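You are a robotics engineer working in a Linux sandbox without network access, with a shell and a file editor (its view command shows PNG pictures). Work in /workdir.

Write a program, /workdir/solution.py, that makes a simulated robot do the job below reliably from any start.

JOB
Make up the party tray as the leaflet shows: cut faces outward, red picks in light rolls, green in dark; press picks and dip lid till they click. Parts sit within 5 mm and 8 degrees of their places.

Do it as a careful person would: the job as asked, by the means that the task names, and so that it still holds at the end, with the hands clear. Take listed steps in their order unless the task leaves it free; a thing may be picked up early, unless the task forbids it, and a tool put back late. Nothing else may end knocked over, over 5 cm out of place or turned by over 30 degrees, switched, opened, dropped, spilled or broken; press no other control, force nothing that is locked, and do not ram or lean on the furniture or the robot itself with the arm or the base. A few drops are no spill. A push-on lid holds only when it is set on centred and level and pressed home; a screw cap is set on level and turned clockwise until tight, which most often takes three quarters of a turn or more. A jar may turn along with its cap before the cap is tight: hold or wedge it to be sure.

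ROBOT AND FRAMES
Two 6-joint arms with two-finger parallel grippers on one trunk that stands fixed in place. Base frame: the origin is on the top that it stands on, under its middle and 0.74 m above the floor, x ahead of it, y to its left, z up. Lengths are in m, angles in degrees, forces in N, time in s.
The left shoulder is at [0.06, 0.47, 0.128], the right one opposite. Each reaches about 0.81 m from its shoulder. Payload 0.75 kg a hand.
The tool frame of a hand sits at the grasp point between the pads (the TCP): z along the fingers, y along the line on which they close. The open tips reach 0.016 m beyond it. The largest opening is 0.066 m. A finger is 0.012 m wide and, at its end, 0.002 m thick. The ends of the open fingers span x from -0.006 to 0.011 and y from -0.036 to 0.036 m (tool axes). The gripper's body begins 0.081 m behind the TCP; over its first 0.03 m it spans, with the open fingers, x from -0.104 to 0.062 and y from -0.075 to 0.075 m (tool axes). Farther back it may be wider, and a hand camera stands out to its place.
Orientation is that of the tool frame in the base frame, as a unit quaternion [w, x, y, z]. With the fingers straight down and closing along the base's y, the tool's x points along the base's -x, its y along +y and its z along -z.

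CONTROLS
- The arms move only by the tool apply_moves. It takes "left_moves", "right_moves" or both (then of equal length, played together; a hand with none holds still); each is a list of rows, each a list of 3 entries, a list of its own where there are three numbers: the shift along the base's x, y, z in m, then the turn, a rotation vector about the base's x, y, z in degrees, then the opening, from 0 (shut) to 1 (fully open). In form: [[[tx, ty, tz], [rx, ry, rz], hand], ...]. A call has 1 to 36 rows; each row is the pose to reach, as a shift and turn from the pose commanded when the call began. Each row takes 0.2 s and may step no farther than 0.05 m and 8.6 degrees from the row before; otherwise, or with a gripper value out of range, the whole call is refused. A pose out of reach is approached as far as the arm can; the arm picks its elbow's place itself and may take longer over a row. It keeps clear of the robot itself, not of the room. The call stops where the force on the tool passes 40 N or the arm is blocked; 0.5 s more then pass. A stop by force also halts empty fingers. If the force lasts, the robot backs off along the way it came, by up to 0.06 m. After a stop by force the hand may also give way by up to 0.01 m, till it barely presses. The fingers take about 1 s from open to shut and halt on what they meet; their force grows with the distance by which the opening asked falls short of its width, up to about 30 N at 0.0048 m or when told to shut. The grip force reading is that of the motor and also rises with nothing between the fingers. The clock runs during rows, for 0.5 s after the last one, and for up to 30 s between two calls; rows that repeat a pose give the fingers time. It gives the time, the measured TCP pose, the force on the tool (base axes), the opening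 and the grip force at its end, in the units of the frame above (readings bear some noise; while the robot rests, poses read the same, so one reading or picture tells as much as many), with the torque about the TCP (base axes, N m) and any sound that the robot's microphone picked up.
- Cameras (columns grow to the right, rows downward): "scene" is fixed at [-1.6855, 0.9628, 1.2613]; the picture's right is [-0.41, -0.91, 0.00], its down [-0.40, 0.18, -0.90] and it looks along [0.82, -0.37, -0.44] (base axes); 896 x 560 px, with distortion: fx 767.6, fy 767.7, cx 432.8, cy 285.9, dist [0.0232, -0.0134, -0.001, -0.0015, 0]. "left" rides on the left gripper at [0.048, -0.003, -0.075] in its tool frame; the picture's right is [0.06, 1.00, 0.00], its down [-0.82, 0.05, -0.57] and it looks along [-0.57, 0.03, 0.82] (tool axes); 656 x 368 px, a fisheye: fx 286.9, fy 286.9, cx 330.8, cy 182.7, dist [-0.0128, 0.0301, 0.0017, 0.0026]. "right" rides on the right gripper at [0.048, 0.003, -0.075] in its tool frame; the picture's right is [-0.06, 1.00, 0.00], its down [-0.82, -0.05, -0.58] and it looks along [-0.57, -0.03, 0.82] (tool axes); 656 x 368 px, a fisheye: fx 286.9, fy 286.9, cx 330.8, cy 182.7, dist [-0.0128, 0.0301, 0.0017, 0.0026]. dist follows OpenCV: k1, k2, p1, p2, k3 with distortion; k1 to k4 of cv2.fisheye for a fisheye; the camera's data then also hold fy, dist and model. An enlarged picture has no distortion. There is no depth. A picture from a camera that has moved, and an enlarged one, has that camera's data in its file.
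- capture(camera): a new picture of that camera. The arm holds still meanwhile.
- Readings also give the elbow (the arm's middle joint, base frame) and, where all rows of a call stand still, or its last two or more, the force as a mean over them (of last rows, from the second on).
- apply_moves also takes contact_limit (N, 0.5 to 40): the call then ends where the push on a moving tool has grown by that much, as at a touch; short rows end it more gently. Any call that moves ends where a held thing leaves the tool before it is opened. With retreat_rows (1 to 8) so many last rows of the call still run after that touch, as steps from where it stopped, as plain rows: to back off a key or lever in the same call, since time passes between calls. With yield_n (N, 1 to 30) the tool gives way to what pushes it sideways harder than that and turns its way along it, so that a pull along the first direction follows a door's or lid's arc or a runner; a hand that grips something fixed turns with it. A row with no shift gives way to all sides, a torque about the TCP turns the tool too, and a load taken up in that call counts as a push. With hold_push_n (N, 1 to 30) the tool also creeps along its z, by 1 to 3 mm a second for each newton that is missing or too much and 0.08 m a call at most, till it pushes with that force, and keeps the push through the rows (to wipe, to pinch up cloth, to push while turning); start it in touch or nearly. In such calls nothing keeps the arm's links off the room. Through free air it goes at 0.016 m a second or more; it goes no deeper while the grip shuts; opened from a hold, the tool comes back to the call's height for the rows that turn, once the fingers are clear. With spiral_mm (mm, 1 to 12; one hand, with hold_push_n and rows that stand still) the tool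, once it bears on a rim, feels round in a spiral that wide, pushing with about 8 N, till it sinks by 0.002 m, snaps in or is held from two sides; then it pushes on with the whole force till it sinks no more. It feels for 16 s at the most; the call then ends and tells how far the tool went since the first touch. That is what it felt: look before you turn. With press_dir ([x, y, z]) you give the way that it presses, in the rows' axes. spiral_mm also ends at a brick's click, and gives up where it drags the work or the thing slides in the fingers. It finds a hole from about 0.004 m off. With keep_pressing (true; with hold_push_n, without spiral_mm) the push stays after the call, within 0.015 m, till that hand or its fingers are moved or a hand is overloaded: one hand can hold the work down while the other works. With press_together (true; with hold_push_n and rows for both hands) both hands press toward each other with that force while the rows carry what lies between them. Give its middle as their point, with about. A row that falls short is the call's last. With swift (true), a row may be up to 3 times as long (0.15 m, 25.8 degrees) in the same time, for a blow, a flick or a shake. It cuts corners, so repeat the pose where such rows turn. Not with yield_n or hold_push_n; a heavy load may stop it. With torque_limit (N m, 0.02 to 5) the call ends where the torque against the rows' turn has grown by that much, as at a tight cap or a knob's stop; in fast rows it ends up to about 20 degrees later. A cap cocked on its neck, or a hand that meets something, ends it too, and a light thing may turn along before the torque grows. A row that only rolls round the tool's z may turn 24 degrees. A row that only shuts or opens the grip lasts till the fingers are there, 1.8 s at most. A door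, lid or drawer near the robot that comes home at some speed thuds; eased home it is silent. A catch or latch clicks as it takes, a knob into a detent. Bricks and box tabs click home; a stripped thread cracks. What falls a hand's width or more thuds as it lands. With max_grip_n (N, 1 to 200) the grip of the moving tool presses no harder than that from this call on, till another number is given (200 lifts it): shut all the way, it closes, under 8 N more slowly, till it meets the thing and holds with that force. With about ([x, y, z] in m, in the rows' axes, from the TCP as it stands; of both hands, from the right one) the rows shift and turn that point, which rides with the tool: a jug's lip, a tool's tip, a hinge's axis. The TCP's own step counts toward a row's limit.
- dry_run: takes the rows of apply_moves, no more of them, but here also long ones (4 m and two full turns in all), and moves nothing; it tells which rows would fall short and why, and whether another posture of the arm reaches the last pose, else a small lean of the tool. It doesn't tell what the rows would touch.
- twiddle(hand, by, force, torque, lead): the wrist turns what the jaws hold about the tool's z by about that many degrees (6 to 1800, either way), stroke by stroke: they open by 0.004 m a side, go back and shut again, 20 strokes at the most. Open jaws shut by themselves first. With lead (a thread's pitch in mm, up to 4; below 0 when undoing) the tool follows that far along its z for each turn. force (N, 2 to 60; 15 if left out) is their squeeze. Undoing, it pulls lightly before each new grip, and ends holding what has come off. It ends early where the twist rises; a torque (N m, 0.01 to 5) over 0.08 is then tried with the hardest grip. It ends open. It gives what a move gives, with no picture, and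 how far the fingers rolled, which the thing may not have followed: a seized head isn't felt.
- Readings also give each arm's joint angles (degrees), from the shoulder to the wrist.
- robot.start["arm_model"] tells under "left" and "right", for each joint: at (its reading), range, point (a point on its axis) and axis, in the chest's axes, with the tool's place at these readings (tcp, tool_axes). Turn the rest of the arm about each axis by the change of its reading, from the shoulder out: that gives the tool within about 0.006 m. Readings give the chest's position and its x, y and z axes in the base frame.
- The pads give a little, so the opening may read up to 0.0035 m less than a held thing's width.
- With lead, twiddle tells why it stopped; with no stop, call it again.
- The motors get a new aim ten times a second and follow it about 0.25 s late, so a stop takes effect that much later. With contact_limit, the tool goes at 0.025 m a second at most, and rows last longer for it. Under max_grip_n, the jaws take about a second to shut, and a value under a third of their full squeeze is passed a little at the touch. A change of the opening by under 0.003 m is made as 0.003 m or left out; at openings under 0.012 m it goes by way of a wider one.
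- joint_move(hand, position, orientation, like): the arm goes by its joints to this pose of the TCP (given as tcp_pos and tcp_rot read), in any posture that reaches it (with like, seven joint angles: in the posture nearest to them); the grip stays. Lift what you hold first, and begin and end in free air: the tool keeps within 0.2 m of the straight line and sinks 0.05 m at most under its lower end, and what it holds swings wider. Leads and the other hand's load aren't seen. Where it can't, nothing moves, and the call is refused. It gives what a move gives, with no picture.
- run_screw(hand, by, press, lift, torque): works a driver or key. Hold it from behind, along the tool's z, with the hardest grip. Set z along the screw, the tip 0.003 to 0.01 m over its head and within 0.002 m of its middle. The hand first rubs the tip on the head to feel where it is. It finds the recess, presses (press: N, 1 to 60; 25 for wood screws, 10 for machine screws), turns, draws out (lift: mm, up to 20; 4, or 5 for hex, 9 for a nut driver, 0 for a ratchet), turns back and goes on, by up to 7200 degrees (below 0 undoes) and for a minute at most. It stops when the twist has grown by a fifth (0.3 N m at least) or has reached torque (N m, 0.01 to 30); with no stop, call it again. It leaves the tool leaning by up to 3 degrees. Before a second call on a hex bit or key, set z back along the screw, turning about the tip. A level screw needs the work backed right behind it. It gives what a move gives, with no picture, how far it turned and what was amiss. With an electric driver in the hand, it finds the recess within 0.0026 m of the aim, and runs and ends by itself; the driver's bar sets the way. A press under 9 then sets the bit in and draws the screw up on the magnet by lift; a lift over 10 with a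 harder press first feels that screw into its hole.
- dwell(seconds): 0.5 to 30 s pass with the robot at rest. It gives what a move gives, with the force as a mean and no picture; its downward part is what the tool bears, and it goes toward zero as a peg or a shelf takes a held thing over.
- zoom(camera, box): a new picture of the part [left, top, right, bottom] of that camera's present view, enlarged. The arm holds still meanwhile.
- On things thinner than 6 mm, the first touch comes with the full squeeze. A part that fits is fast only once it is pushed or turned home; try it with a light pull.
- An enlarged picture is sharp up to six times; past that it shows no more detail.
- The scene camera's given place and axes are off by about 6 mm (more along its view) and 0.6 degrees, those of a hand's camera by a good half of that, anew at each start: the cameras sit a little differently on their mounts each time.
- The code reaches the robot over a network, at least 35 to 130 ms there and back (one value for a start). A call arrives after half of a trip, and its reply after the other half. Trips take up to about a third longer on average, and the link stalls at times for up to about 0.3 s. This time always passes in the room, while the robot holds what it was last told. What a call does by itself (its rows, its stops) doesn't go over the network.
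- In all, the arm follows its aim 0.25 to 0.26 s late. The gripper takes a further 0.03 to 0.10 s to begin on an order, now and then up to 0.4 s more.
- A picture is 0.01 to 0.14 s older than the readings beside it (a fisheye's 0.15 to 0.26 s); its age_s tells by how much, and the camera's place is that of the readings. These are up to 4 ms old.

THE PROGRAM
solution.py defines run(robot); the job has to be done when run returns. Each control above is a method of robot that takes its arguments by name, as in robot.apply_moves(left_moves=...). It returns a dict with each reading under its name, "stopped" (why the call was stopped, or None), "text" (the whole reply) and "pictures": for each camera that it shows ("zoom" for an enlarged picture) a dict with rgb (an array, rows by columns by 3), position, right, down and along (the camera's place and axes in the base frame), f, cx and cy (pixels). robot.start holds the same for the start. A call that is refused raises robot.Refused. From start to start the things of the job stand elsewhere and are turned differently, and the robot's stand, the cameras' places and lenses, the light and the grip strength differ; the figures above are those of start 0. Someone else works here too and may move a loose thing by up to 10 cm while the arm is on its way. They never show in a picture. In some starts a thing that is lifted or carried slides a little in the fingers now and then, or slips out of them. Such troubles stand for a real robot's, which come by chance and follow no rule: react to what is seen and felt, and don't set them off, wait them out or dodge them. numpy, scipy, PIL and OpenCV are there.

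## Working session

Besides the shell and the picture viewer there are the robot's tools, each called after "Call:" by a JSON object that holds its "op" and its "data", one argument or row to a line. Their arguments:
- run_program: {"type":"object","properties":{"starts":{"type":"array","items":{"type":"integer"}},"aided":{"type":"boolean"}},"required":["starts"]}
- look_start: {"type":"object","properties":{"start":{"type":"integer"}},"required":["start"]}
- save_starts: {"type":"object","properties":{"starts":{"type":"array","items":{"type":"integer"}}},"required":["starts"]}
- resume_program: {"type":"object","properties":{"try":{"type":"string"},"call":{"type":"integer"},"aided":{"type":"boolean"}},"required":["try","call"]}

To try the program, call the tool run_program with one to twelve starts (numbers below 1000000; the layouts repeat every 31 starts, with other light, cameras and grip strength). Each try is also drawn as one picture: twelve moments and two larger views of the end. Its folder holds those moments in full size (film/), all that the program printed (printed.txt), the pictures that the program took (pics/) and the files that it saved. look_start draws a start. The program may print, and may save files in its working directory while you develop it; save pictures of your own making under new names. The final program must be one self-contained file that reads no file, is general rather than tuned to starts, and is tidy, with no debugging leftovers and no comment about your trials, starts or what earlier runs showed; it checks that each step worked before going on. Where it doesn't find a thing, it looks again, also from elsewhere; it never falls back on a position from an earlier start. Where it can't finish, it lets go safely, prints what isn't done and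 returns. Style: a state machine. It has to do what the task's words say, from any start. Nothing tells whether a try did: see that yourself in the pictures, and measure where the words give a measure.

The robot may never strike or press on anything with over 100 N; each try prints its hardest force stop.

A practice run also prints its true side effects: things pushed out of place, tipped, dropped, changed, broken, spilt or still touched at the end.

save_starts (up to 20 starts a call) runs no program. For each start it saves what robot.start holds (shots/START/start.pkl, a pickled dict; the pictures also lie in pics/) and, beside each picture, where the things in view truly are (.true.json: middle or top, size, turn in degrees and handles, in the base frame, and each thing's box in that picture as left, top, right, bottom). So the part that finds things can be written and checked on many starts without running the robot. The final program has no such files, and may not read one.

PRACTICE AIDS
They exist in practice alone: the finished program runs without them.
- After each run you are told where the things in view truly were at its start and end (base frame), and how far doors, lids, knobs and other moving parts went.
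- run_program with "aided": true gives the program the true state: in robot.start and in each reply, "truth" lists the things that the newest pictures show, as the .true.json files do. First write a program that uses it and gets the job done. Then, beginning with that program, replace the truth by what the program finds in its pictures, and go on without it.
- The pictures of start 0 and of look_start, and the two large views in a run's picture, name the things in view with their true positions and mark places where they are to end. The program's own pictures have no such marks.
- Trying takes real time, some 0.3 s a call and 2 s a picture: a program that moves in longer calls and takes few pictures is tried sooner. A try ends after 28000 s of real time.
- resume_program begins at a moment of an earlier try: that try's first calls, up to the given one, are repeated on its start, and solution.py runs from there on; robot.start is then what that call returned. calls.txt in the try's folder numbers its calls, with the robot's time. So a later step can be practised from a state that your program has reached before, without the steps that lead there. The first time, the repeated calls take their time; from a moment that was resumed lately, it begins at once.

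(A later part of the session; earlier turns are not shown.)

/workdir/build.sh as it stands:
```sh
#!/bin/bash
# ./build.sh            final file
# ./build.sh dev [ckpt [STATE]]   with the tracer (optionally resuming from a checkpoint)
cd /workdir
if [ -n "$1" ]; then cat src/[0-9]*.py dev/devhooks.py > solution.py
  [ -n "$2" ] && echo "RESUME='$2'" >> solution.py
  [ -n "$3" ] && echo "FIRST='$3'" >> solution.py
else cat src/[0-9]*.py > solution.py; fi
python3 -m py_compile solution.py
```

```bash
cd /workdir && ./build.sh && cat src/10_geometry.py src/20_kinematics.py src/30_picture.py
```

```text
"""Make up the party tray: dip, lid, light rolls, dark rolls, red picks, green picks.

The hand cameras survey the table and calibrate the arms against the platter. Every part is then
found by fitting its shape to the edges in the pictures, looked at again before it is gripped,
lined up over its place by sight and checked once it has been let go. Lengths are in metres and
angles in radians unless a factor MM or DEG says otherwise.
"""

import re
import time
from collections import Counter, namedtuple
from contextlib import contextmanager, suppress
from enum import Enum, auto
from functools import cached_property
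from itertools import product

import cv2
import numpy as np
from scipy.optimize import least_squares
from scipy.spatial import ConvexHull
from scipy.spatial.transform import Rotation

MM = 1e-3
DEG = np.pi / 180
UP = np.array([0.0, 0.0, 1.0])


class Trouble(Exception):
    """A step did not work out; the text says what was seen or felt."""


class Stopped(Trouble):
    """The robot ended a move early."""


# ---------------------------------------------------------------- geometry

def about(axis, angle):
    """Rotation matrices about the x, y or z axis, for an angle or an array of angles."""
    matrix = np.zeros(np.shape(angle) + (3, 3))
    a, b = (axis + 1) % 3, (axis + 2) % 3
    matrix[..., axis, axis] = 1
    matrix[..., a, a] = matrix[..., b, b] = np.cos(angle)
    matrix[..., b, a] = np.sin(angle)
    matrix[..., a, b] = -np.sin(angle)
    return matrix


def rx(angle):
    return about(0, angle)


def ry(angle):
    return about(1, angle)


def rz(angle):
    return about(2, angle)


def rot(vector):
    return cv2.Rodrigues(np.array(vector, float))[0]


def rotvec(matrix):
    return Rotation.from_matrix(matrix).as_rotvec()


def norm(vector):
    return np.linalg.norm(vector, axis=-1)


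def unit(vector):
    return np.asarray(vector, float) / (norm(vector)[..., None] + 1e-12)


def frame(rotation=np.eye(3), position=(0, 0, 0)):
    """A 4 x 4 pose, or an array of them."""
    pose = np.zeros(np.broadcast_shapes(np.shape(rotation)[:-2], np.shape(position)[:-1]) + (4, 4))
    pose[..., :3, :3], pose[..., :3, 3], pose[..., 3, 3] = rotation, position, 1
    return pose


def inv(pose):
    return np.linalg.inv(pose)


def apply(pose, points):
    """Points taken from the pose's frame into its parent's; each pose of an array takes them all."""
    origin = pose[..., :3, 3] if np.ndim(points) == 1 else pose[..., None, :3, 3]
    return np.asarray(points, float) @ np.swapaxes(pose[..., :3, :3], -1, -2) + origin


def shifted(pose, shift):
    return frame(pose[..., :3, :3], pose[..., :3, 3] + shift)


def backed(pose, distance):
    """A tool pose drawn back along the fingers."""
    return shifted(pose, -distance * pose[..., :3, 2])


def nudged(pose, step):
    """The pose shifted by step[:3] and turned about its own origin by step[3:]."""
    return frame(rot(step[3:6]) @ pose[:3, :3], pose[:3, 3] + step[:3])


def between(a, b):
    """The step that nudges pose a into pose b."""
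    return np.r_[b[:3, 3] - a[:3, 3], rotvec(b[:3, :3] @ a[:3, :3].T)]


def heading(vector):
    return np.arctan2(vector[..., 1], vector[..., 0])


def tilt_of(pose):
    return np.arccos(np.clip(pose[..., 2, 2], -1, 1))


def downward(yaw, lean=0.0):
    """Fingers down, camera facing along yaw, fingertips swung that way by lean."""
    return rz(yaw) @ ry(np.pi - lean)


def turns(count):
    return np.arange(count) * 2 * np.pi / count


def tilts(angles, count):
    """Rotations that tilt by each of the angles toward that many sides."""
    sides = rz(turns(count))[:, None]
    return (sides @ rx(np.atleast_1d(angles)) @ np.swapaxes(sides, -1, -2)).reshape(-1, 3, 3)


def lattice(*axes):
    """All combinations of the values given for each coordinate."""
    return np.stack(np.meshgrid(*axes, indexing="ij"), -1).reshape(-1, len(axes)).astype(float)


def circle(radius, height=0.0, count=48):
    """Points on a level circle, and the outward direction at each."""
    outward = rz(turns(count))[:, :, 0]
    return outward * radius + UP * height, outward


def rectangle(half_x, half_y, middle, rotation=np.eye(3)):
    """Points on the sides of a rectangle, and the outward direction at each."""
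    ends, sides = (np.linspace(-0.9, 0.9, int(half / 0.01) + 1) for half in (half_y, half_x))
    points = np.vstack([lattice([-1, 1], ends, [0]), lattice(sides, [-1, 1], [0])])
    return (points * [half_x, half_y, 0]) @ rotation.T + middle, np.trunc(points) @ rotation.T


def block(*spans):
    """Corners of a box from its spans in mm."""
    return lattice(*spans) * MM


def turned(*profile):
    """Corners of a round, convex piece from (radius, height) pairs in mm."""
    return np.vstack([circle(radius * MM, height * MM, 32)[0] for radius, height in profile])


def extruded(profile, half_length):
    """Corners of a piece from one half of its section, (x, z) in mm, drawn out along y."""
    return np.array([(sx * x, sy * half_length, z) for x, z in profile for sx in (-1, 1) for sy in (-1, 1)]) * MM


# -------------------------------------------------------------- kinematics

class Linkage:
    """Six joints: waist, shoulder, elbow, forearm roll, wrist pitch, wrist roll."""

    LOW = np.array([-150, -60, 27, -100, 18, -166]) * DEG
    HIGH = np.array([150, 64, 165, 100, 119, 166]) * DEG
    STIFFNESS = np.array([150, 250, 280, 70, 130, 30])

    def __init__(self, start, side):
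        model = start["arm_model"][side]
        point = np.array(model["point"])
        self.signs = np.array([-1, 1, 1, -1, 1, -1]) if side == "left" else np.ones(6)
        q = self.angles(model["at"])
        self.shoulder = point[1] + np.array(start["chest position"])
        self.upper = (rz(q[0]) @ ry(q[1])).T @ (point[3] - point[1]) * [1, 0, 1]
        self.fore = norm(point[5] - point[3])
        self.hand = norm(np.array(model["tcp"]) - point[5])

    def angles(self, reading):
        return np.array(reading)[[0, 1, 3, 4, 5, 6]] * self.signs * DEG

    def chain(self, q):
        """Tool pose, a point on each joint's axis, and the axes, for one set of angles or many."""
        q = np.moveaxis(q, -1, 0)
        waist = rz(q[0])
        arm = waist @ ry(q[1])
        elbow = self.shoulder + arm @ self.upper
        fore = arm @ ry(q[2])
        wrist = elbow + fore[..., 2] * self.fore
        rolled = fore @ rz(q[3])
        hand = rolled @ ry(q[4])
        pose = frame(hand @ rz(q[5]), wrist + hand[..., 2] * self.hand)
        points = np.broadcast_arrays(self.shoulder, self.shoulder, elbow, wrist, wrist, wrist)
        axes = waist[..., 2], waist[..., 1], waist[..., 1], fore[..., 2], rolled[..., 1], hand[..., 2]
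        return pose, np.array(points), np.array(axes)

    def forward(self, q):
        return self.chain(q)[0]

    def jacobian(self, q, point=(0, 0, 0)):
        pose, points, axes = self.chain(q)
        return np.vstack([np.cross(axes, apply(pose, point) - points).T, axes.T])

    def inverse(self, pose):
        """Joint angles for a pose or an array of poses; one out of reach leaves the elbow straight."""
        wrist = pose[..., :3, 3] - self.hand * pose[..., :3, 2] - self.shoulder
        upper, crook = norm(self.upper), np.arctan2(self.upper[0], self.upper[2])
        cosine = np.clip((norm(wrist) ** 2 - upper ** 2 - self.fore ** 2) / (2 * upper * self.fore), -1, 1)
        bend, waist = np.arccos(cosine), heading(wrist)
        lift = (np.arctan2(norm(wrist[..., :2]), wrist[..., 2]) - crook
                - np.arctan2(self.fore * np.sin(bend), upper + self.fore * cosine))
        w = ry(-lift - bend - crook) @ rz(-waist) @ pose[..., :3, :3]
        return np.stack([waist, lift, bend + crook, heading(w[..., 2]), tilt_of(w),
                         np.arctan2(w[..., 2, 1], -w[..., 2, 0])], -1)

    def sag_and_stick(self, q):
        """How far each motor's aim leads it at rest, and the half width of its dead band."""
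        pose, points, axes = self.chain(q)
        moment = (0.4 * (points[2] - points[1]) + 0.3 * (points[2] + points[3] - 2 * points[1])
                  + 0.9 * (apply(pose, [-0.01, 0, -0.11]) - points[1]))
        load = -9.81 * np.cross(moment, UP) @ axes[1]
        sag = np.array([0, -0.06 - 0.155 * load, -0.5, 0, -0.08, 0])
        stick = np.array([0.13, 0.2 + 0.085 * abs(load), 0.3, 0.15, 0.17, 0.15])
        return sag * DEG, stick * DEG


# ---------------------------------------------------------------- pictures

def ramp(image, low, high):
    return np.clip((image - low) / (high - low), 0, 1)


def camera_pose(data):
    axes = np.array([data["right"], data["down"], data["along"]], float).T
    return frame(rot(rotvec(axes)), data["position"])


def finger_points(points, width, side):
    """Points of a finger, given in mm from its pad, in the tool frame."""
    return (np.array(points, float) * MM + [0, width / 2, 0]) * [1, side, 1]


class Picture:
    """An undistorted picture from a hand camera, with the hand's state when it was taken."""

    FINGER = (((-1.5, 0, 16.5), (9.2, 0, 16.5), (9.2, 0.5, 15), (-22, 5.7, -45), (19, 17.5, -28), (19, 3, -28)),
              ((19, 3, -28), (19, 70, -28), (-22, 5.7, -45), (25, 3, -50), (25, 70, -50), (-28, 7, -60)))

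    def __init__(self, arm, rgb, f, centre):
        self.arm, self.q, self.width = arm, arm.q, arm.width
        self.rgb, self.f, self.centre = np.ascontiguousarray(rgb), f, np.array(centre)
        self.register()

    def register(self):
        """Place the picture by the arm's present calibration."""
        self.tool = self.arm.pose_at(self.q)
        self.camera = self.tool @ self.arm.mount
        self.eye = self.camera[:3, 3]

    def depth(self, points):
        return (points - self.eye) @ self.camera[:3, 2]

    def project(self, points):
        seen = (np.asarray(points) - self.eye) @ self.camera[:3, :3]
        return np.clip(seen[..., :2] / np.maximum(seen[..., 2:], 1e-3) * self.f + self.centre, -9000, 9000)

    def scale(self, point):
        """Pixels to a metre at that point."""
        return self.f / max(self.depth(point), 0.02)

    def read(self, image, points):
        return self.sample(image, self.project(points))

    @staticmethod
    def sample(image, pixels):
        grid = np.asarray(pixels, np.float32)
        flat = grid.reshape(-1, grid.shape[-2], 2)
        values = cv2.remap(image, flat[..., 0], flat[..., 1], cv2.INTER_LINEAR, borderValue=0)
        return values.reshape(grid.shape[:-1] + image.shape[2:])

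    def outline(self, points):
        """Mask of the convex hull of the points."""
        mask = np.zeros(self.rgb.shape[:2], np.uint8)
        hull = cv2.convexHull(self.project(points).astype(np.float32))
        return cv2.fillConvexPoly(mask, np.round(hull * 8).astype(np.int32), 1, shift=3)

    @cached_property
    def colour(self):
        """Red, green and blue, lightly smoothed and with the camera's colour cast taken out."""
        return cv2.GaussianBlur(self.rgb.astype(np.float32), (0, 0), 0.7) * self.arm.balance

    @cached_property
    def grey(self):
        return self.colour.mean(2)

    @cached_property
    def blue(self):
        return self.colour[..., 2].copy()

    @cached_property
    def green(self):
        return self.colour[..., 1] - self.colour[..., 0]

    @cached_property
    def warm(self):
        """Bright where bread or filling is seen, dark on the grey and white things."""
        chroma = np.max([self.tint(0, 2), self.tint(1, 2), self.tint(0, 1)], 0)
        return 120 * ramp(chroma, 0.09, 0.26) + 50 * ramp(chroma, 0.3, 0.55)

    @cached_property
    def vivid(self):
        return np.dstack([self.colour, self.warm])

    @cached_property
    def clear(self):
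        """Mask of what the fingers leave in view."""
        hidden = sum(self.outline(apply(self.tool, finger_points(part, self.width, side)))
                     for part in self.FINGER for side in (-1, 1))
        hidden[[0, -1]] = hidden[:, [0, -1]] = 1
        grow = 2 * int(self.f / 90) + 1
        return (cv2.dilate(hidden, np.ones((grow, grow), np.uint8)) == 0).astype(np.uint8)

    def tint(self, more, less):
        """By how much one colour channel outweighs another, as a logarithm."""
        return np.log((self.colour[..., more] + 8) / (self.colour[..., less] + 8))

    def normals(self, points, along, outward):
        """Pixels of points on edges, and the edges' normals in the picture."""
        pixels = self.project(points)
        tangent = self.project(points + 1e-4 * along) - pixels
        normals = unit(tangent[:, ::-1] * [1, -1])
        facing = ((self.project(points + 1e-4 * outward) - pixels) * normals).sum(1)
        return pixels, normals * np.where(facing < 0, -1, 1)[:, None]

    def contour(self, pieces, count):
        """Points, pixels and normals along the outer contour of convex pieces."""
        rings = [piece[cv2.convexHull(self.project(piece).astype(np.float32), returnPoints=False)[:, 0]] for piece in pieces]
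        corners = [self.project(ring) for ring in rings]
        sides = [np.roll(ring, -1, 0) - ring for ring in corners]
        outwards = [unit(side[:, ::-1] * [1, -1]) for side in sides]
        pitch = max(norm(side).sum() for side in sides) / count + 1e-6
        rows = []
        for k, ring in enumerate(rings):
            length = np.r_[0, np.cumsum(norm(sides[k]))]
            at = np.interp(np.arange(pitch / 2, length[-1], pitch), length, np.arange(len(length)))
            index = at.astype(int)
            points = ring[index] + (np.roll(ring, -1, 0) - ring)[index] * (at - index)[:, None]
            pixels = self.project(points)
            outer = np.ones(len(at), bool)
            for other in set(range(len(rings))) - {k}:
                outer &= ((pixels[:, None] - corners[other]) * outwards[other]).sum(2).max(1) > 0
            rows.append(np.c_[points, pixels, outwards[k][index]][outer])
        return np.hsplit(np.vstack(rows), [3, 5])

    def edges(self, image, points, pixels, normals, reach, sign, faint, mask):
        """Seek the steepest step of the image along each normal.

        Each row of the result holds point, pixel found, normal and weight (0 where there is no step).
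        A step is faint below that share of the brightness. Points that the mask hides are left out.
        """
        keep = self.sample(mask, pixels) > 0 if len(pixels) else []
        if not np.any(keep):
            return np.zeros((0, 8))
        points, pixels, normals = points[keep], pixels[keep], normals[keep]
        pitch = max(0.5, reach / 30)
        steps = np.arange(-reach - 2 * pitch, reach + 2.01 * pitch, pitch)
        lines = pixels[:, None] + steps[:, None] * normals[:, None]
        profile = self.sample(image, lines)
        slope = (profile[:, 2:] - profile[:, :-2]) / np.sqrt(2 * pitch)
        slope = norm(slope) if slope.ndim == 3 else slope * sign if sign else np.abs(slope)
        slope = slope * self.sample(mask, lines[:, 1:-1]) / (self.sample(self.grey, lines).mean(1, keepdims=True) + 8)
        best = (slope * (1 - 0.3 * (steps[1:-1] / reach) ** 2))[:, 1:-1].argmax(1) + 1
        before, peak, after = (slope[np.arange(len(best)), best + k] for k in (-1, 0, 1))
        offset = steps[best + 1] + pitch * np.clip((before - after) / 2 / np.minimum(before - 2 * peak + after, -1e-9), -1, 1)
        found = pixels + offset[:, None] * normals
        cross = self.sample(image, found[:, None] + 1.5 * np.stack([normals, -normals, *(normals[:, ::-1] * [[[1, -1]], [[-1, 1]]])], 1))
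        across, along = (norm((cross[:, k] - cross[:, k + 1]).reshape(len(found), -1)) for k in (0, 2))
        weight = np.where((peak > faint) & (along < 0.7 * across), np.minimum(1, peak / faint / 3), 0)
        return np.c_[points, found, normals, weight]


class Fit:
    """A pose moved until a shape's edges lie on the edges found in the pictures.

    match(pose, picture, reach) gives the edges. Spread says how far the hub may be from the guess
    (along the base's axes) and how far the shape may be turned (about its own axes). Share is the
    part of the visible edges that ended up on the shape.
    """

    def __init__(self, match, guess, pictures, reaches, spread, grain=0.6, hub=(0, 0, 0)):
        hub = frame(position=hub)
        pose = guess = guess @ hub
        whiten = np.diag(1 / np.array(spread, float))
        whiten[3:, 3:] = whiten[3:, 3:] @ guess[:3, :3].T
        prior = whiten.T @ whiten
        self.count = self.share = 0
        for reach in reaches if pictures else ():
            found = [(picture, match(pose @ inv(hub), picture, reach * picture.f / 380)) for picture in pictures]
            found = [(picture, apply(inv(pose), rows[:, :3]), rows[:, 3:5], rows[:, 5:7], rows[:, 7])
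                     for picture, rows in found]
            weight = np.concatenate([item[4] for item in found])
            tolerance = max(grain, reach / 6)
            for _ in range(4):
                misfit, slopes = self.linearised(pose, found)
                trust = weight / (1 + (misfit / tolerance) ** 2) / (3 * tolerance) ** 2
                gradient = slopes.T @ (trust * misfit) + prior @ between(guess, pose)
                pose = nudged(pose, -np.linalg.solve(slopes.T @ (slopes * trust[:, None]) + prior, gradient))
            self.count = int(np.sum((weight > 0) & (np.abs(misfit) < 2 * grain)))
            self.share = self.count / max(len(weight), 25)
        self.pose = pose @ inv(hub)

    @staticmethod
    def linearised(pose, found):
        misfits, slopes = [], []
        for picture, points, pixels, normals, _ in found:
            points = apply(pose, points)
            flat = (picture.project(points) - picture.centre) / picture.f
            zoom = picture.f / np.maximum(picture.depth(points), 1e-3)
            pull = np.c_[normals, -(normals * flat).sum(1)] @ picture.camera[:3, :3].T * zoom[:, None]
            misfits.append(((flat * picture.f + picture.centre - pixels) * normals).sum(1))
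            slopes.append(np.c_[pull, np.cross(points - pose[:3, 3], pull)])
        return np.concatenate(misfits), np.vstack(slopes)
```

```bash
cd /workdir && cat src/35_overhead.py src/40_things.py
```

```text
# ---------------------------------------------------- the table from above

class Grid:
    """Square cells over the table top; a map's rows run along y and its columns along x."""

    CELL, CORNER, SIZE = 0.002, np.array([-0.06, -0.62]), (420, 620)
    GROUND = np.stack(np.meshgrid(*map(np.arange, SIZE)), -1) * CELL + CORNER

    def cells(self, points):
        """Row and column of the cell under each point."""
        index = np.clip(np.rint((points[..., :2] - self.CORNER) / self.CELL).astype(int), 0, np.array(self.SIZE) - 1)
        return index[..., 1], index[..., 0]

    def disc(self, radius):
        offsets = np.arange(-int(radius / self.CELL + 0.01), int(radius / self.CELL + 0.01) + 1) * self.CELL
        return (np.hypot(offsets, offsets[:, None]) <= radius + 1e-4).astype(np.float32)


class Relief(Grid):
    """The height of everything on the table, in one map for each of the margins kept round it."""

    MARGINS = np.array([0, 2, 4, 6, 10, 16, 24]) * MM

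    def __init__(self, solids):
        top = np.zeros(self.SIZE[::-1], np.float32)
        for solid in solids:
            window = tuple(slice(index.min(), index.max() + 1) for index in self.cells(solid))
            ground, sides, faces = self.GROUND[window], ConvexHull(solid[:, :2]).equations, ConvexHull(solid).equations
            faces = faces[faces[:, 2] > 0.05]
            inside = (ground @ sides[:, :2].T + sides[:, 2]).max(2) < self.CELL / 4
            height = (-(ground @ faces[:, :2].T + faces[:, 3]) / faces[:, 2]).min(2)
            top[window] = np.maximum(top[window], inside * height)
        self.tops = np.dstack([cv2.dilate(top, np.uint8(self.disc(margin))) for margin in self.MARGINS])

    def under(self, points, margin=0.0):
        """The greatest height within that margin of each point."""
        return self.tops[self.cells(points)][..., np.sum(self.MARGINS <= margin) - 1]

    def room(self, points, caution=1.0):
        """How many of the margins each set of points keeps: 0 if a point lies inside something.

        Caution is the share of a margin that a point also has to keep from what lies under it.
        """
        above = points[..., 2:] - self.tops[self.cells(points)]
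        return (above > np.multiply.outer(caution, self.MARGINS)).all(-2).sum(-1)


class Overhead(Grid):
    """Maps of the table top, each merged from several pictures at one height."""

    def __init__(self, masks, relief):
        self.masks, self.relief = masks, relief
        self.worths = {}
        for picture in masks:
            away = np.dstack([self.GROUND - picture.eye[:2], np.full(self.SIZE[::-1], 0.03 - picture.eye[2])])
            distance = norm(away)
            fair = np.clip((-away[..., 2] / distance - 0.55) / 0.25, 0, 1) * np.clip((0.7 - distance) / 0.2, 0, 1)
            self.worths[picture] = np.float32(fair * (away @ picture.camera[:3, 2] > 0))

    def flat(self, picture, image, height):
        """The image as it falls on a level plane."""
        lens = np.array([[picture.f, 0, picture.centre[0]], [0, picture.f, picture.centre[1]], [0, 0, 1]])
        plane = np.c_[np.eye(3)[:, :2] * self.CELL, np.r_[self.CORNER, height] - picture.eye]
        return cv2.warpPerspective(image, lens @ picture.camera[:3, :3].T @ plane, self.SIZE,
                                   flags=cv2.INTER_LINEAR | cv2.WARP_INVERSE_MAP)

    def worth(self, picture, height):
        """How well the picture shows each cell: 0 where it is hidden, far off or seen at a slant."""
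        return self.worths[picture] * self.flat(picture, self.masks[picture], height)

    def patches(self, marks, heights, radius):
        """For each height, how fully a level disc is marked in all the pictures that see it."""
        disc = self.disc(radius) / self.disc(radius).sum()
        marked = {picture: marks(picture) for picture in self.masks}
        scores = {}
        for height in heights:
            worths = {picture: self.worth(picture, height) for picture in marked}
            total = sum(worths[picture] * self.flat(picture, image, height) for picture, image in marked.items())
            scores[height] = cv2.filter2D(total, -1, disc) / (cv2.filter2D(sum(worths.values()), -1, disc) + 0.1)
        return scores

    def rings(self, heights, inner, outer):
        """For each height, how nearly the edges round a cell close to a circle between those radii."""
        band = self.disc(outer)
        offsets = np.arange(len(band)) - len(band) // 2
        spoke = offsets + 1j * offsets[:, None]
        band = band * (np.abs(spoke) * self.CELL > inner) * np.exp(2j * np.angle(spoke))
        arcs = [band * (np.cos(np.angle(spoke) - turn) > np.cos(np.pi / 8)) for turn in turns(8)]
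        scores = {}
        for height in heights:
            total = weight = 0
            for picture in self.masks:
                worth = cv2.erode(self.worth(picture, height), np.ones((5, 5)))
                flat = np.log(cv2.GaussianBlur(self.flat(picture, picture.grey, height), (0, 0), 0.7) + 8)
                slope = cv2.Sobel(flat, -1, 1, 0) + 1j * cv2.Sobel(flat, -1, 0, 1)
                total = total + worth * slope ** 2 / (np.abs(slope) ** 2 + 0.1 ** 2)
                weight = weight + worth
            edges = total / (weight + 0.2)
            along = [sum(cv2.filter2D(np.float32(part(edges)), -1, np.float32(part(arc) / np.abs(arc).sum()))
                         for part in (np.real, np.imag)) for arc in arcs]
            scores[height] = np.sort(along, 0)[:4].mean(0)
        return scores

    def peaks(self, scores, least, radius, count):
        """The best points of those maps where there is room on the table for a thing of that radius."""
        floor = self.relief.under(self.GROUND, 0.8 * radius)
        stack = np.array([score * (floor < height + 0.008) * (floor > height - 0.06) for height, score in scores.items()])
        score = stack.max(0) * (np.abs(self.GROUND - [0.39, 0]) < [0.36, 0.58]).all(2)
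        for _ in range(count):
            cell = np.unravel_index(score.argmax(), score.shape)
            if score[cell] < least:
                return
            yield np.r_[self.GROUND[cell], list(scores)[stack[:, cell[0], cell[1]].argmax()]]
            score[norm(self.GROUND - self.GROUND[cell]) < radius + 0.015] = 0


# ------------------------------------------------------------------ things

class Thing:
    """Something made of convex pieces; its pose follows the base that it is attached to."""

    PIECES = ()
    HUB = np.zeros(3)

    def __init__(self, name):
        self.name = name
        self.base = self.local = None

    @property
    def pose(self):
        return self.local if self.base is None else self.base.pose @ self.local

    @pose.setter
    def pose(self, pose):
        self.local = pose if self.base is None else inv(self.base.pose) @ pose

    def attach(self, base):
        pose, self.base = self.pose, base
        self.pose = pose

    @property
    def centre(self):
        return apply(self.pose, self.HUB)

    def solids(self):
        return [apply(self.pose, piece) for piece in self.PIECES]

    def fit(self, guess, masks, reaches, spread, grain=0.6, **options):
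        """Fit the shape to the pictures, given with a mask of where each may show it."""
        return Fit(lambda pose, picture, reach: self.match(pose, picture, reach, masks[picture], **options),
                   guess, list(masks), reaches, spread, grain, self.HUB)

    @staticmethod
    def line(pose, picture, points, outward, normal=UP):
        """Points, pixels and normals of an edge that lies in the plane with that normal."""
        points, along, outward = apply(pose, points), np.cross(normal, outward) @ pose[:3, :3].T, outward @ pose[:3, :3].T
        return points, *picture.normals(points, along, outward)

    @staticmethod
    def mean_over(points, masks, image):
        """The mean of an image of each picture over the points that the masks show."""
        shown = [(picture.read(image(picture), points), picture.read(mask, points)) for picture, mask in masks.items()]
        return sum((values * seen).sum() for values, seen in shown) / max(sum(int(seen.sum()) for _, seen in shown), 1)


class Fixture(Thing):
    """A large, flat thing that is lighter (SHADE 1) or darker (-1) than what lies round its rim."""

    RIM, NORMAL, SHADE = None, UP, 1

    def sweep(self, masks, places):
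        """Of the places (x, y, yaw), the pose whose rim shows the best step in brightness."""
        poses = frame(rz(places[:, 2]), places * [1, 1, 0])
        inside, outside = (apply(poses, self.RIM[0] + self.RIM[1] * side * 0.009) for side in (-1, 1))
        score = 0
        for picture, mask in masks.items():
            image = np.dstack([np.log(picture.blue + 8), mask])
            within, without = picture.read(image, inside), picture.read(image, outside)
            step = np.clip(self.SHADE * (within - without)[..., 0], -0.15, 0.15)
            score = score + (step * (within[..., 1] * without[..., 1] > 0.99)).sum(1)
        return poses[np.argmax(score)]

    def match(self, pose, picture, reach, mask):
        return picture.edges(picture.blue, *self.line(pose, picture, *self.RIM, self.NORMAL), reach, 0, 0.02, mask)

    def locate(self, masks, places):
        """Find the thing at one of the places."""
        fit = self.fit(self.sweep(masks, places), masks, (12, 8, 6, 4, 3), [0.02, 0.02, 1e-4, 1e-4, 1e-4, 0.1], 1.0)
        if fit.share > 0.35:
            self.pose = fit.pose
        elif self.local is None:
            raise Trouble(f"the {self.name} is not seen")


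class Board(Fixture):
    RIM = rectangle(0.16, 0.14, [0, 0, 0.01])
    PIECES = (block((-160, 160), (-140, 140), (0, 10)),)


class RackBoard(Board):
    """The cutting board that carries the rack for the picks."""

    RACK = rectangle(0.015, 0.125, [0.1155, 0, 0.032])
    RIM = np.vstack([Board.RIM[0], RACK[0]]), np.vstack([Board.RIM[1], -RACK[1]])
    HOLES = lattice([0.1165], np.arange(-2.5, 3) * 0.042, [0.01])
    PIECES = (*Board.PIECES, block((100.5, 130.5), (-125, 125), (10, 32)))

    def wood(self, masks, places):
        """How warm the colour is where the rack would be, on the board that is at one of the places."""
        top = apply(self.sweep(masks, places), block((109, 116, 123), np.linspace(-115, 115, 12), [32]))
        return self.mean_over(top, masks, lambda picture: np.minimum(picture.tint(0, 2), 0.4))


class Leaflet(Fixture):
    """The leaflet leans back from its lower edge, which is its y axis."""

    RIM = rectangle(0.15, 0.21, [0.075, 0, 0.135], ry(-60 * DEG))
    NORMAL = ry(-60 * DEG)[:, 2]
    PIECES = (np.vstack([block((-1, 195), (-210, 210), (0, 6)), block((149, 155), (-210, 210), (266,))]),)


def pocket_walls():
    """Points and outward directions along both shoulders of the platter's ring and pocket walls."""
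    walls = [(points, outward * side) for side, (points, outward) in ((-1, circle(0.0215, 0.0095)), (1, circle(0.0258, 0.0103)))]
    along = np.linspace(-0.021, 0.021, 7)[:, None]
    for pocket, quarter in product(turns(6), range(4)):
        out, side = rz(pocket + quarter * np.pi / 2).T[:2]
        for facing, span in zip((-1, 1), (0.0283, 0.0318) if quarter % 2 else (0.027, 0.0306)):
            walls.append((rz(pocket) @ [0.088, 0, 0.0074] + span * out + along * side, np.tile(facing * out, (7, 1))))
    return tuple(np.vstack(part) for part in zip(*walls))


class Platter(Fixture):
    """The platter; its x axis points to the far pocket, and pocket k lies at k * 60 degrees."""

    RADIUS, FLOOR, POCKET = 0.146, 0.0035, 0.088
    RIM, SHADE = circle(RADIUS, 0.0145, 96), -1
    CREST, EDGE, WALLS = circle(0.1408, 0.016, 96), circle(0.128, FLOOR, 96), pocket_walls()
    PIECES = (turned((146, 0), (146, 3.5)), turned((26, 0), (26, 10)),
              *(np.array([rz(turn + side * 7.5 * DEG) @ [r, 0, z] for side in (-1, 1) for r, z in
                          ((0.128, 0.003), (0.141, 0.016), (0.147, 0.016), (0.147, 0))]) for turn in turns(24)),
              *(apply(frame(rz(pocket)) @ frame(rz(quarter), [0.088, 0, 0]), block((27, 32), (-31, 31), (0, 9.5)))
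                for pocket in turns(6) for quarter in turns(4)))

    @property
    def level(self):
        return frame(rz(heading(self.pose[:3, 0])), self.pose[:3, 3])

    def match(self, pose, picture, reach, mask, detail=4):
        """Edges found for the outer rim, its crest, the edge of the floor and the pocket walls."""
        edges = ((self.RIM, 1, 0.1, -9, 0.9), (self.CREST, 0, 0.04, -9, 9),
                 (self.EDGE, 0, 0.04, -9, 0.8), (self.WALLS, -1, 0.04, 0.2, 9))
        eye, rows = apply(inv(pose), picture.eye), []
        for (points, outward), sign, faint, least, most in edges[:detail]:
            facing = ((eye - points) * outward).sum(1) / (eye - points)[:, 2]
            shown = (facing > least) & (facing < most)
            rows.append(picture.edges(picture.grey, *self.line(pose, picture, points[shown], outward[shown]), reach, sign, faint, mask))
        return np.vstack(rows)

    def find(self, masks, near, spread):
        """Fit the platter from a rough guess: its rim, its turn, then all edges, shaken for as long as that helps."""
        around = np.arange(-0.15, 0.15, 0.006)
        swept = self.sweep(masks, lattice(near[0, 3] + around, near[1, 3] + around, [heading(near[:3, 0])]))
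        starts = [self.fit(swept, masks, reaches, spread, detail=detail).pose
                  for reaches, detail in (((25, 15, 8, 4, 3), 1), ((15, 8, 4, 3), 3))]
        fits = [self.fit(start @ frame(rz(turn)), masks, (6, 4), spread) for start in starts for turn in np.arange(-28, 30, 4) * DEG]
        guesses, best = [fit.pose for fit in sorted(fits, key=lambda fit: -fit.count)[:3]], None
        while True:
            fit = max((self.fit(guess, masks, (6, 5, 4, 3, 2, 1.5), spread, 0.4) for guess in guesses), key=lambda fit: fit.count)
            if best and fit.count <= best.count + 2:
                return best
            best = fit
            if best.share > 0.75:
                return best
            guesses = [nudged(best.pose, side * step) for side in (-1, 1) for step in np.diag([0.007] * 3 + [0.04] * 3)]
```

```bash
cd /workdir && cat src/45_parts.py src/55_calibration.py
```

```text
# ------------------------------------------------------------------- parts

# A way to hold a part: the turn of the fingers about its z in degrees, and in mm the height on the
# part that meets the pads, how far down the fingers that is, the opening before and while it is held.
# Fingers that come at a cant to the part's faces pull it square as they close.
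Grip = namedtuple("Grip", "turn height depth opening width cost cant", defaults=[0])


class Part(Thing):
    """A loose thing; its pose has the origin in the middle of its underside, with z up.

    RESTS are the ways in which it can lie, upright first, each with the number of turns on the
    table that look different. SPINS are the turns about its own z that leave it the same.
    SINK is how deep it goes into its place, PROUD how much of that may be left to a press, RISE how
    far it is lifted straight up and LEEWAY how closely it has to be lined up.
    """

    RESTS = ((np.eye(3), 1),)
    SPINS, STANDS = turns(36), True
    SINK, PROUD, RISE, LEEWAY = 0.007, 0.0, 0.025, 0.0014

    def __init__(self, name):
        super().__init__(name)
        self.corners = np.vstack(self.PIECES)
        self.planes = ConvexHull(self.body).equations

    @property
    def held(self):
        return isinstance(self.base, Arm)

    @property
    def body(self):
        """Corners of the part, without anything that sticks into other things."""
        return self.corners

    def contains(self, points):
        """Whether any of the points lies well inside the part."""
        return (apply(inv(self.pose), points) @ self.planes[:, :3].T + self.planes[:, 3]).max(1).min() < -4 * MM

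    def resting(self, rotation, spot):
        """The pose in which the part, turned so, lies on a level floor with its hub over the spot."""
        return frame(rotation, spot - rotation @ self.HUB * [1, 1, 0] - UP * (self.corners @ rotation[2]).min())

    def lifted(self, relief):
        """The pose, raised a little if it seems to reach into what the part lies on."""
        body = apply(self.pose, self.body)
        return shifted(self.pose, UP * np.clip(np.max(relief.under(body) - body[:, 2]), 0, 4 * MM))

    def period(self, rest):
        """The share of a full turn on the table after which the part, lying so, looks the same."""
        return 0.5 if len(self.SPINS) == 2 and abs(rest[2, 2]) > 0.99 else 1

    @staticmethod
    def release(grip):
        """The opening with which the fingers let go."""
        return min((grip.width + 14) * MM, Arm.OPEN)

    def holds(self, grip):
        """Tool poses in the part's frame for a grip, one for each lean about the line of closing."""
        rotations = rz(grip.turn * DEG) @ rx(grip.cant * DEG) @ downward(0, turns(72))
        return frame(rotations, UP * grip.height * MM - rotations @ [Arm.TIP[0], 0, grip.depth * MM])

    def awkward(self, holds):
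        """What each of those holds costs, whatever the pose of the part."""
        return np.zeros(len(holds))

    def guesses(self, spot, relief):
        """Poses with the hub at the spot, for each way to lie and each turn."""
        for rest, count in self.RESTS:
            for turn in turns(count) * self.period(rest):
                yield frame(rz(turn) @ rest, spot - rz(turn) @ rest @ self.HUB)

    def variants(self, pose, relief):
        """The pose itself, and the same tilted a little about the hub to each side."""
        hub = frame(position=self.HUB)
        return [pose, *(pose @ hub @ frame(tilts(11 * DEG, 4)) @ inv(hub))]

    def spread(self, pose, shift, height, tilt, turn):
        """A spread for a fit; a round part is never turned about its own axis."""
        return [shift, shift, height, tilt, tilt, turn if len(self.SPINS) == 2 else 1e-4]

    def contour(self, pose, picture, count):
        return picture.contour([apply(pose, piece) for piece in self.PIECES], count)

    @staticmethod
    def faces(pose, picture, point, normal):
        """How squarely a face is turned to the camera: 1 head on, 0 edge on."""
        return unit(picture.eye - apply(pose, point)) @ pose[:3, :3] @ normal

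    def identify(self, pose, masks):
        """The name of the part of this shape that has the colour seen at that pose."""
        return self.name


class Roll(Part):
    """A sandwich portion: crust along x, cut faces along y, a hole in its top."""

    HEIGHT, HUB = 0.056, UP * 0.028
    SPINS, FORCES, SQUASH = turns(2), (4, 6), 0.0065
    GRIPS = (Grip(0, 38, 8, 66, 44.5, 0), Grip(0, 38, 8, 58, 44.5, 0.8), Grip(90, 29, 8, 66, 50, 1.5),
             Grip(0, 36, 8, 66, 45.5, 6, 11), Grip(0, 36, 8, 66, 45.5, 6, -11))
    RESTS = ((np.eye(3), 6), (ry(np.pi / 2), 12), (rx(np.pi / 2), 12), (rx(np.pi), 6))
    CRUMB = ((25.6, 36), (25, 39.3), (23.1, 43.8), (19.9, 47.5), (15, 50.4), (7.8, 52), (0, 52.4))
    PIECES = (extruded(((20, 0), (24, 2.2), (26.8, 8), (28.1, 17), (28.1, 33.5), (27.1, 40), (25, 45.3), (21.5, 49.9),
                        (16.2, 53.4), (8.5, 55.5), (0, 56)), 24.5),)

    def spots(self, overhead):
        maps = overhead.patches(lambda picture: ramp(picture.tint(0, 2), 0.22, 0.42), [0.04, 0.095], 0.022)
        return [spot - UP * 0.006 for spot in overhead.peaks(maps, 0.5, 0.025, 10)]

    def identify(self, pose, masks):
        crown = apply(pose, block((-13, -9, 9, 13), (-16, -8, 8, 16), (54.5,)))
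        views = {picture: mask for picture, mask in masks.items() if self.faces(pose, picture, UP * self.HEIGHT, UP) > 0.15}
        if not views:
            crown, views = apply(pose, block((-13, -9, 9, 13), (-16, -8, 8, 16), (0,))), masks
        warm, yellow = (self.mean_over(crown, views, lambda picture: picture.tint(more, 2)) for more in (0, 1))
        return None if warm < 0.3 else "light roll" if yellow > 0.57 * warm else "dark roll"

    def hole(self, pose, picture, reach, mask):
        """Edges of the hole, sought round the patch of the crust that stands out most."""
        offsets, scale = np.arange(-11, 11.1, 0.5) * MM, picture.scale(apply(pose, UP * self.HEIGHT))
        crust = lattice(offsets, offsets, [0.0555]).reshape(len(offsets), -1, 3)
        patch = np.log(picture.read(picture.colour, apply(pose, crust)) + 8)
        odd = cv2.blur(norm(patch - np.median(patch, (0, 1))), (13, 13)) * (norm(crust[..., :2]) < 3 * reach / scale)
        sought = reach > picture.f / 170 and picture.read(mask, apply(pose, crust)).all()
        shift = crust.reshape(-1, 3)[odd.argmax()] * [1, 1, 0] * sought
        ring = self.line(pose @ frame(position=shift), picture, *circle(0.0046, 0.0559, 20))
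        rows = picture.edges(picture.grey, *ring, min(reach, 2.5 * MM * scale), 1, 0.015, mask)
        rows[:, :3] -= pose[:3, :3] @ shift
        return rows

    def match(self, pose, picture, reach, mask):
        if self.base is picture.arm:
            squeezed = np.abs(picture.tool[:3, 1] @ pose[:3, :3]) > 0.7
            pose = pose @ frame(np.diag(1 - squeezed * self.SQUASH / np.ptp(self.corners, axis=0)))
        near = min(reach, 4 * MM * picture.scale(pose[:3, 3]))
        image, sign = (picture.warm, -1) if reach > near else (picture.vivid if reach > picture.f / 170 else picture.colour, 0)
        rows = [picture.edges(image, *self.contour(pose, picture, 70), reach, sign, 0.05, mask)]
        if self.faces(pose, picture, UP * self.HEIGHT, UP) > 0.4:
            rows.append(self.hole(pose, picture, reach, mask))
        for side in (-1, 1):
            if self.faces(pose, picture, [0, side * 0.025, 0.045], [0, side, 0]) > 0.2:
                arc = extruded(self.CRUMB, 24.4)[1::2] * [1, side, 1]
                arc = np.vstack([arc[::2], arc[-3::-2]])
                outward = np.cross(unit(np.diff(arc, axis=0)), [0, 1, 0])
                seen = self.line(pose, picture, (arc[1:] + arc[:-1]) / 2, outward, np.array([0, 1, 0]))
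                rows.append(picture.edges(picture.grey, *seen, near, -1, 0.02, mask))
            if self.faces(pose, picture, [side * 0.028, 0, 0.034], [side, 0, 0.1]) > 0.1:
                lettuce = block([side * 28.2], np.linspace(-22, 22, 10), [33.8])
                seen = self.line(pose, picture, lettuce, UP, np.array([1, 0, 0]))
                rows.append(picture.edges(picture.green, *seen, reach, -1, 0.04, mask))
        return np.vstack(rows)


class Cup(Part):
    HEIGHT, HUB = 0.040, UP * 0.022
    GRIPS, FORCES = (Grip(0, 35, 8, 66, 50.2, 0),), (8,)
    RESTS = ((np.eye(3), 1), (ry(81 * DEG), 10), (rx(np.pi), 1))
    PIECES = (turned((20.1, 0), (25.1, 32)), turned((25.9, 32.3), (25.9, 39.5), (25.4, 40)))

    def spots(self, overhead):
        dip = overhead.patches(lambda picture: ramp(picture.tint(1, 2), 0.8, 1.1), [0.04], 0.016)
        return ([spot - UP * 0.012 for spot in overhead.peaks(dip, 0.2, 0.02, 3)]
                + list(overhead.peaks(overhead.rings([0.027], 0.018, 0.032), 0.04, 0.02, 11)))

    def match(self, pose, picture, reach, mask):
        rows = [picture.edges(picture.colour, *self.contour(pose, picture, 50), reach, 0, 0.03, mask)]
        if self.faces(pose, picture, UP * self.HEIGHT, UP) > 0.2:
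            rows.append(picture.edges(picture.blue, *self.line(pose, picture, *circle(0.0235, self.HEIGHT, 50)), reach, 1, 0.05, mask))
        return np.vstack(rows)


class Lid(Part):
    HEIGHT, HUB, PROUD, LEEWAY = 0.010, UP * 0.005, 0.002, 0.001
    GRIPS, FORCES = (Grip(0, 2, 16.5, 66, 56.8, 0), Grip(0, 4, 16.5, 66, 56.8, 0.5)), (10,)
    PIECES = (turned((29, 0), (28.8, 9), (28, 10)),)
    UNDERSIDE = turned((28.5, 0), (22, 6.5))

    def settled(self, spot, relief):
        """The lowest pose at a spot that keeps the lid's underside on top of what lies there."""
        poses = frame(tilts(np.arange(28) * DEG, 36), spot)
        points = apply(poses, self.UNDERSIDE)
        lifts = (relief.under(points) - points[..., 2]).max(1)
        return shifted(poses[lifts.argmin()], UP * lifts.min())

    def guesses(self, spot, relief):
        """A picture hardly shows how a flat lid is tilted, so that is taken from what it lies on."""
        poses = [self.settled(near, relief) for near in (spot, *(spot + circle(0.004, 0, 6)[0]))]
        return [pose for k, pose in enumerate(poses) if not any(np.allclose(pose[2], other[2], atol=0.002) for other in poses[:k])]

    def variants(self, pose, relief):
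        if self.held:
            return super().variants(pose, relief)
        if self.base and norm((pose - self.base.pose)[:2, 3]) < 3 * MM:
            return [frame(self.base.pose[:3, :3], pose[:3, 3])]
        return self.guesses(pose[:3, 3], relief)

    def spread(self, pose, shift, height, tilt, turn):
        return super().spread(pose, shift, min(height, 0.002), min(tilt, 0.015), turn)

    def spots(self, overhead):
        return list(overhead.peaks(overhead.rings([0.006, 0.014, 0.024, 0.036, 0.048, 0.064], 0.025, 0.032), 0.04, 0.025, 12))

    def identify(self, pose, masks):
        top = apply(pose, circle(0.018, self.HEIGHT, 12)[0])
        tone = self.mean_over(top, masks, lambda picture: picture.grey / np.median(picture.grey[picture.clear > 0]))
        return self.name if tone > 0.7 and self.mean_over(top, masks, lambda picture: picture.tint(0, 2)) < 0.3 else None

    def match(self, pose, picture, reach, mask):
        points, pixels, normals = self.contour(pose, picture, 60)
        skirt = apply(inv(pose), points)[:, 2] < 0.005
        near = min(reach, 2 * MM * picture.scale(pose[:3, 3]))
        top = self.line(pose, picture, *circle(0.0285, 0.0095, 70))
        return np.vstack([picture.edges(picture.colour, *top, reach, 0, 0.012, mask),
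                          picture.edges(picture.colour, points[skirt], pixels[skirt], normals[skirt], near, 0, 0.03, mask)])


class Pick(Part):
    HEIGHT, HUB, STANDS = 0.072, UP * 0.0628, False
    SINK, PROUD, RISE = 0.0295, 0.022, 0.04
    GRIPS, FORCES = (Grip(0, 63, 11, 34, 11.7, 0), Grip(0, 63, 14.5, 26, 11.7, 1.5), Grip(0, 63, 14.5, 19, 11.7, 4)), (25,)
    RESTS = ((np.eye(3), 1), (ry(85 * DEG), 20))
    PIECES = (turned((3.2, 53), (6.3, 56.7), (6.3, 69), (3.7, 72)), turned((0.5, 0), (1.4, 5), (1.4, 53)))

    @property
    def body(self):
        return self.PIECES[0]

    def awkward(self, holds):
        """The bead hides the point from a camera that looks down the shaft."""
        return 3 * ramp(-norm(apply(holds, Arm.EYE)[:, :2]), -0.035, -0.015)

    @staticmethod
    def redness(picture):
        """1 on a red bead, -1 on a green one."""
        return ramp(picture.tint(0, 1), 0.6, 0.9) - ramp(picture.tint(1, 0), 0.3, 0.55)

    def spots(self, overhead):
        maps = overhead.patches(lambda picture: np.abs(self.redness(picture)), np.arange(0.007, 0.125, 0.011), 0.005)
        return list(overhead.peaks(maps, 0.3, 0.005, 12))

    def identify(self, pose, masks):
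        redness = self.mean_over(apply(pose, block((-2, 2), (-2, 2), (60, 66))), masks, self.redness)
        return None if abs(redness) < 0.4 else "red pick" if redness > 0 else "green pick"

    def guesses(self, spot, relief):
        """A bead well above what lies under it belongs to a pick that stands."""
        poses = list(super().guesses(spot, relief))
        return poses[:1] if spot[2] - relief.under(spot) > 0.03 else poses

    def variants(self, pose, relief):
        return [pose] if self.stuck_in(pose) else super().variants(pose, relief)

    def stuck_in(self, pose):
        return tilt_of(pose) < 20 * DEG and not self.held

    def spread(self, pose, shift, height, tilt, turn):
        return super().spread(pose, shift, height, min(tilt, 0.01) if self.stuck_in(pose) else tilt, turn)

    def match(self, pose, picture, reach, mask):
        points, pixels, normals = self.contour(pose, picture, 50)
        shown = apply(inv(pose), points)[:, 2] > (0.033 if self.stuck_in(pose) else -1)
        return picture.edges(picture.colour, points[shown], pixels[shown], normals[shown], reach, 0, 0.04, mask)


# ------------------------------------------------------------- calibration

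def seat_camera(arm, pictures):
    """Find where the camera sits from the outline of the open fingers; True if they were seen."""
    picture = Picture(arm, np.max([picture.rgb for picture in pictures], 0), pictures[0].f, pictures[0].centre)
    everywhere = np.ones(picture.rgb.shape[:2], np.uint8)
    outline = ((-15.4, 3.85, -25), (-1.5, 0, 16.5), (9.2, 0, 16.5), (9.2, -0.45, 16.5), (16.1, 12.25, -15))

    def match(pose, picture, reach):
        rows = []
        for side in (-1, 1):
            corners = apply(pose, finger_points(outline, picture.width, side))
            for k, outward in ((0, [-0.3, -side, 0]), (1, [0, -side, 0.5]), (3, [1, 0, 1])):
                along = corners[k + 1] - corners[k]
                points = corners[k] + along * np.linspace(0.12, 0.88, 12)[:, None]
                pixels, normals = picture.normals(points, unit(along), pose[:3, :3] @ outward)
                rows.append(picture.edges(picture.grey, points, pixels, normals, reach, 1, 0.1, everywhere))
        return np.vstack(rows)

    fit = Fit(match, picture.tool, [picture], (40, 25, 12, 6, 3, 2), [0.01] * 3 + [1e-5] * 3, 0.5)
    if fit.share > 0.55:
        arm.mount = inv(fit.pose) @ picture.camera
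    return fit.share > 0.55


def colour_balance(pictures):
    """Gains that make the grey table top grey."""
    top = lattice(np.linspace(0.1, 0.5, 30), np.linspace(-0.55, 0.55, 60), [0])
    seen = np.vstack([picture.read(picture.rgb, top) * picture.read(picture.clear, top)[:, None] for picture in pictures])
    seen = np.float32(seen[seen.min(1) > 50])
    return np.median(seen.mean(1, keepdims=True) / seen, 0)


def fit_joints(sightings, mounts):
    """Fit joint offsets and camera mounts so that all sightings show one platter, flat on the table.

    A sighting is a picture and the platter's pose in its camera's frame. Each arm's mount is given
    with how far it may be off. Gives the platter's pose and how far each sighting lies from it.
    """
    def unpack(x):
        for (arm, (mount, _)), part in zip(mounts.items(), x[3:].reshape(-1, 12)):
            arm.offset = part[:6].copy()
            arm.mount = frame(rot(part[9:]), Arm.TIP + part[6:9]) @ shifted(mount, -Arm.TIP)
        return frame(rz(x[2]), [x[0], x[1], 0])

    def misses(x):
        pose = unpack(x)
        return np.array([between(pose, picture.arm.pose_at(picture.q) @ picture.arm.mount @ seen) for picture, seen in sightings])

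    noise = np.array([np.repeat([0.5 * MM, 0.15 * DEG], 3) * max(1, norm(seen[:3, 3]) / 0.3) ** 2 for _, seen in sightings])
    joints = np.array([1.5, 0.6, 0.8, 3, 3, 4]) * DEG
    spread = np.concatenate([[1, 1, 1]] + [np.r_[joints, np.repeat([doubt, 0.008], 3)] for _, doubt in mounts.values()])
    x = np.r_[0.37, np.zeros(len(spread) - 1)]
    for loss in ("linear", "cauchy"):
        x = least_squares(lambda x: np.r_[(misses(x) / noise).ravel(), x / spread] / 2, x, loss=loss, x_scale=np.minimum(spread, 0.05)).x
    return unpack(x), norm(misses(x)[:, :3])


def calibrate(platter, pictures):
    """Calibrate both arms from their pictures of the platter and place the pictures; gives its pose."""
    mounts = {}
    for arm in {picture.arm.side: picture.arm for picture in pictures}.values():
        own = [picture for picture in pictures if picture.arm is arm]
        doubt = 0.0004 if seat_camera(arm, own) else 0.004
        for picture in own:
            picture.register()
        mounts[arm], arm.balance = (arm.mount, doubt), colour_balance(own)
    ahead = frame(position=[0.37, 0, 0])
    views = [picture for picture in pictures if picture.read(picture.clear, apply(ahead, platter.CREST[0])).mean() > 0.5]
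    fits = [platter.find({view: view.clear}, ahead, [0.05] * 3 + [0.1, 0.1, 0.2]) for view in views]
    for least in (1, 2, 3):
        sightings = [(view, inv(view.camera) @ fit.pose) for view, fit in zip(views, fits) if fit.share > 0.55]
        if any(sum(view.arm is arm for view, _ in sightings) < least for arm in mounts):
            raise Trouble("the platter is not seen well enough to calibrate the arms")
        pose, misses = fit_joints(sightings, mounts)
        for picture in pictures:
            picture.register()
        fits = [max((platter.fit(pose, {view: view.clear}, (reach, 6, 4, 3, 2, 1.5), [0.01] * 3 + [0.04] * 3, 0.4)
                     for reach in (4, 10)), key=lambda fit: fit.count) for view in views]
    if np.median(misses) > 3 * MM:
        raise Trouble("the pictures of the platter do not agree")
    return pose
```

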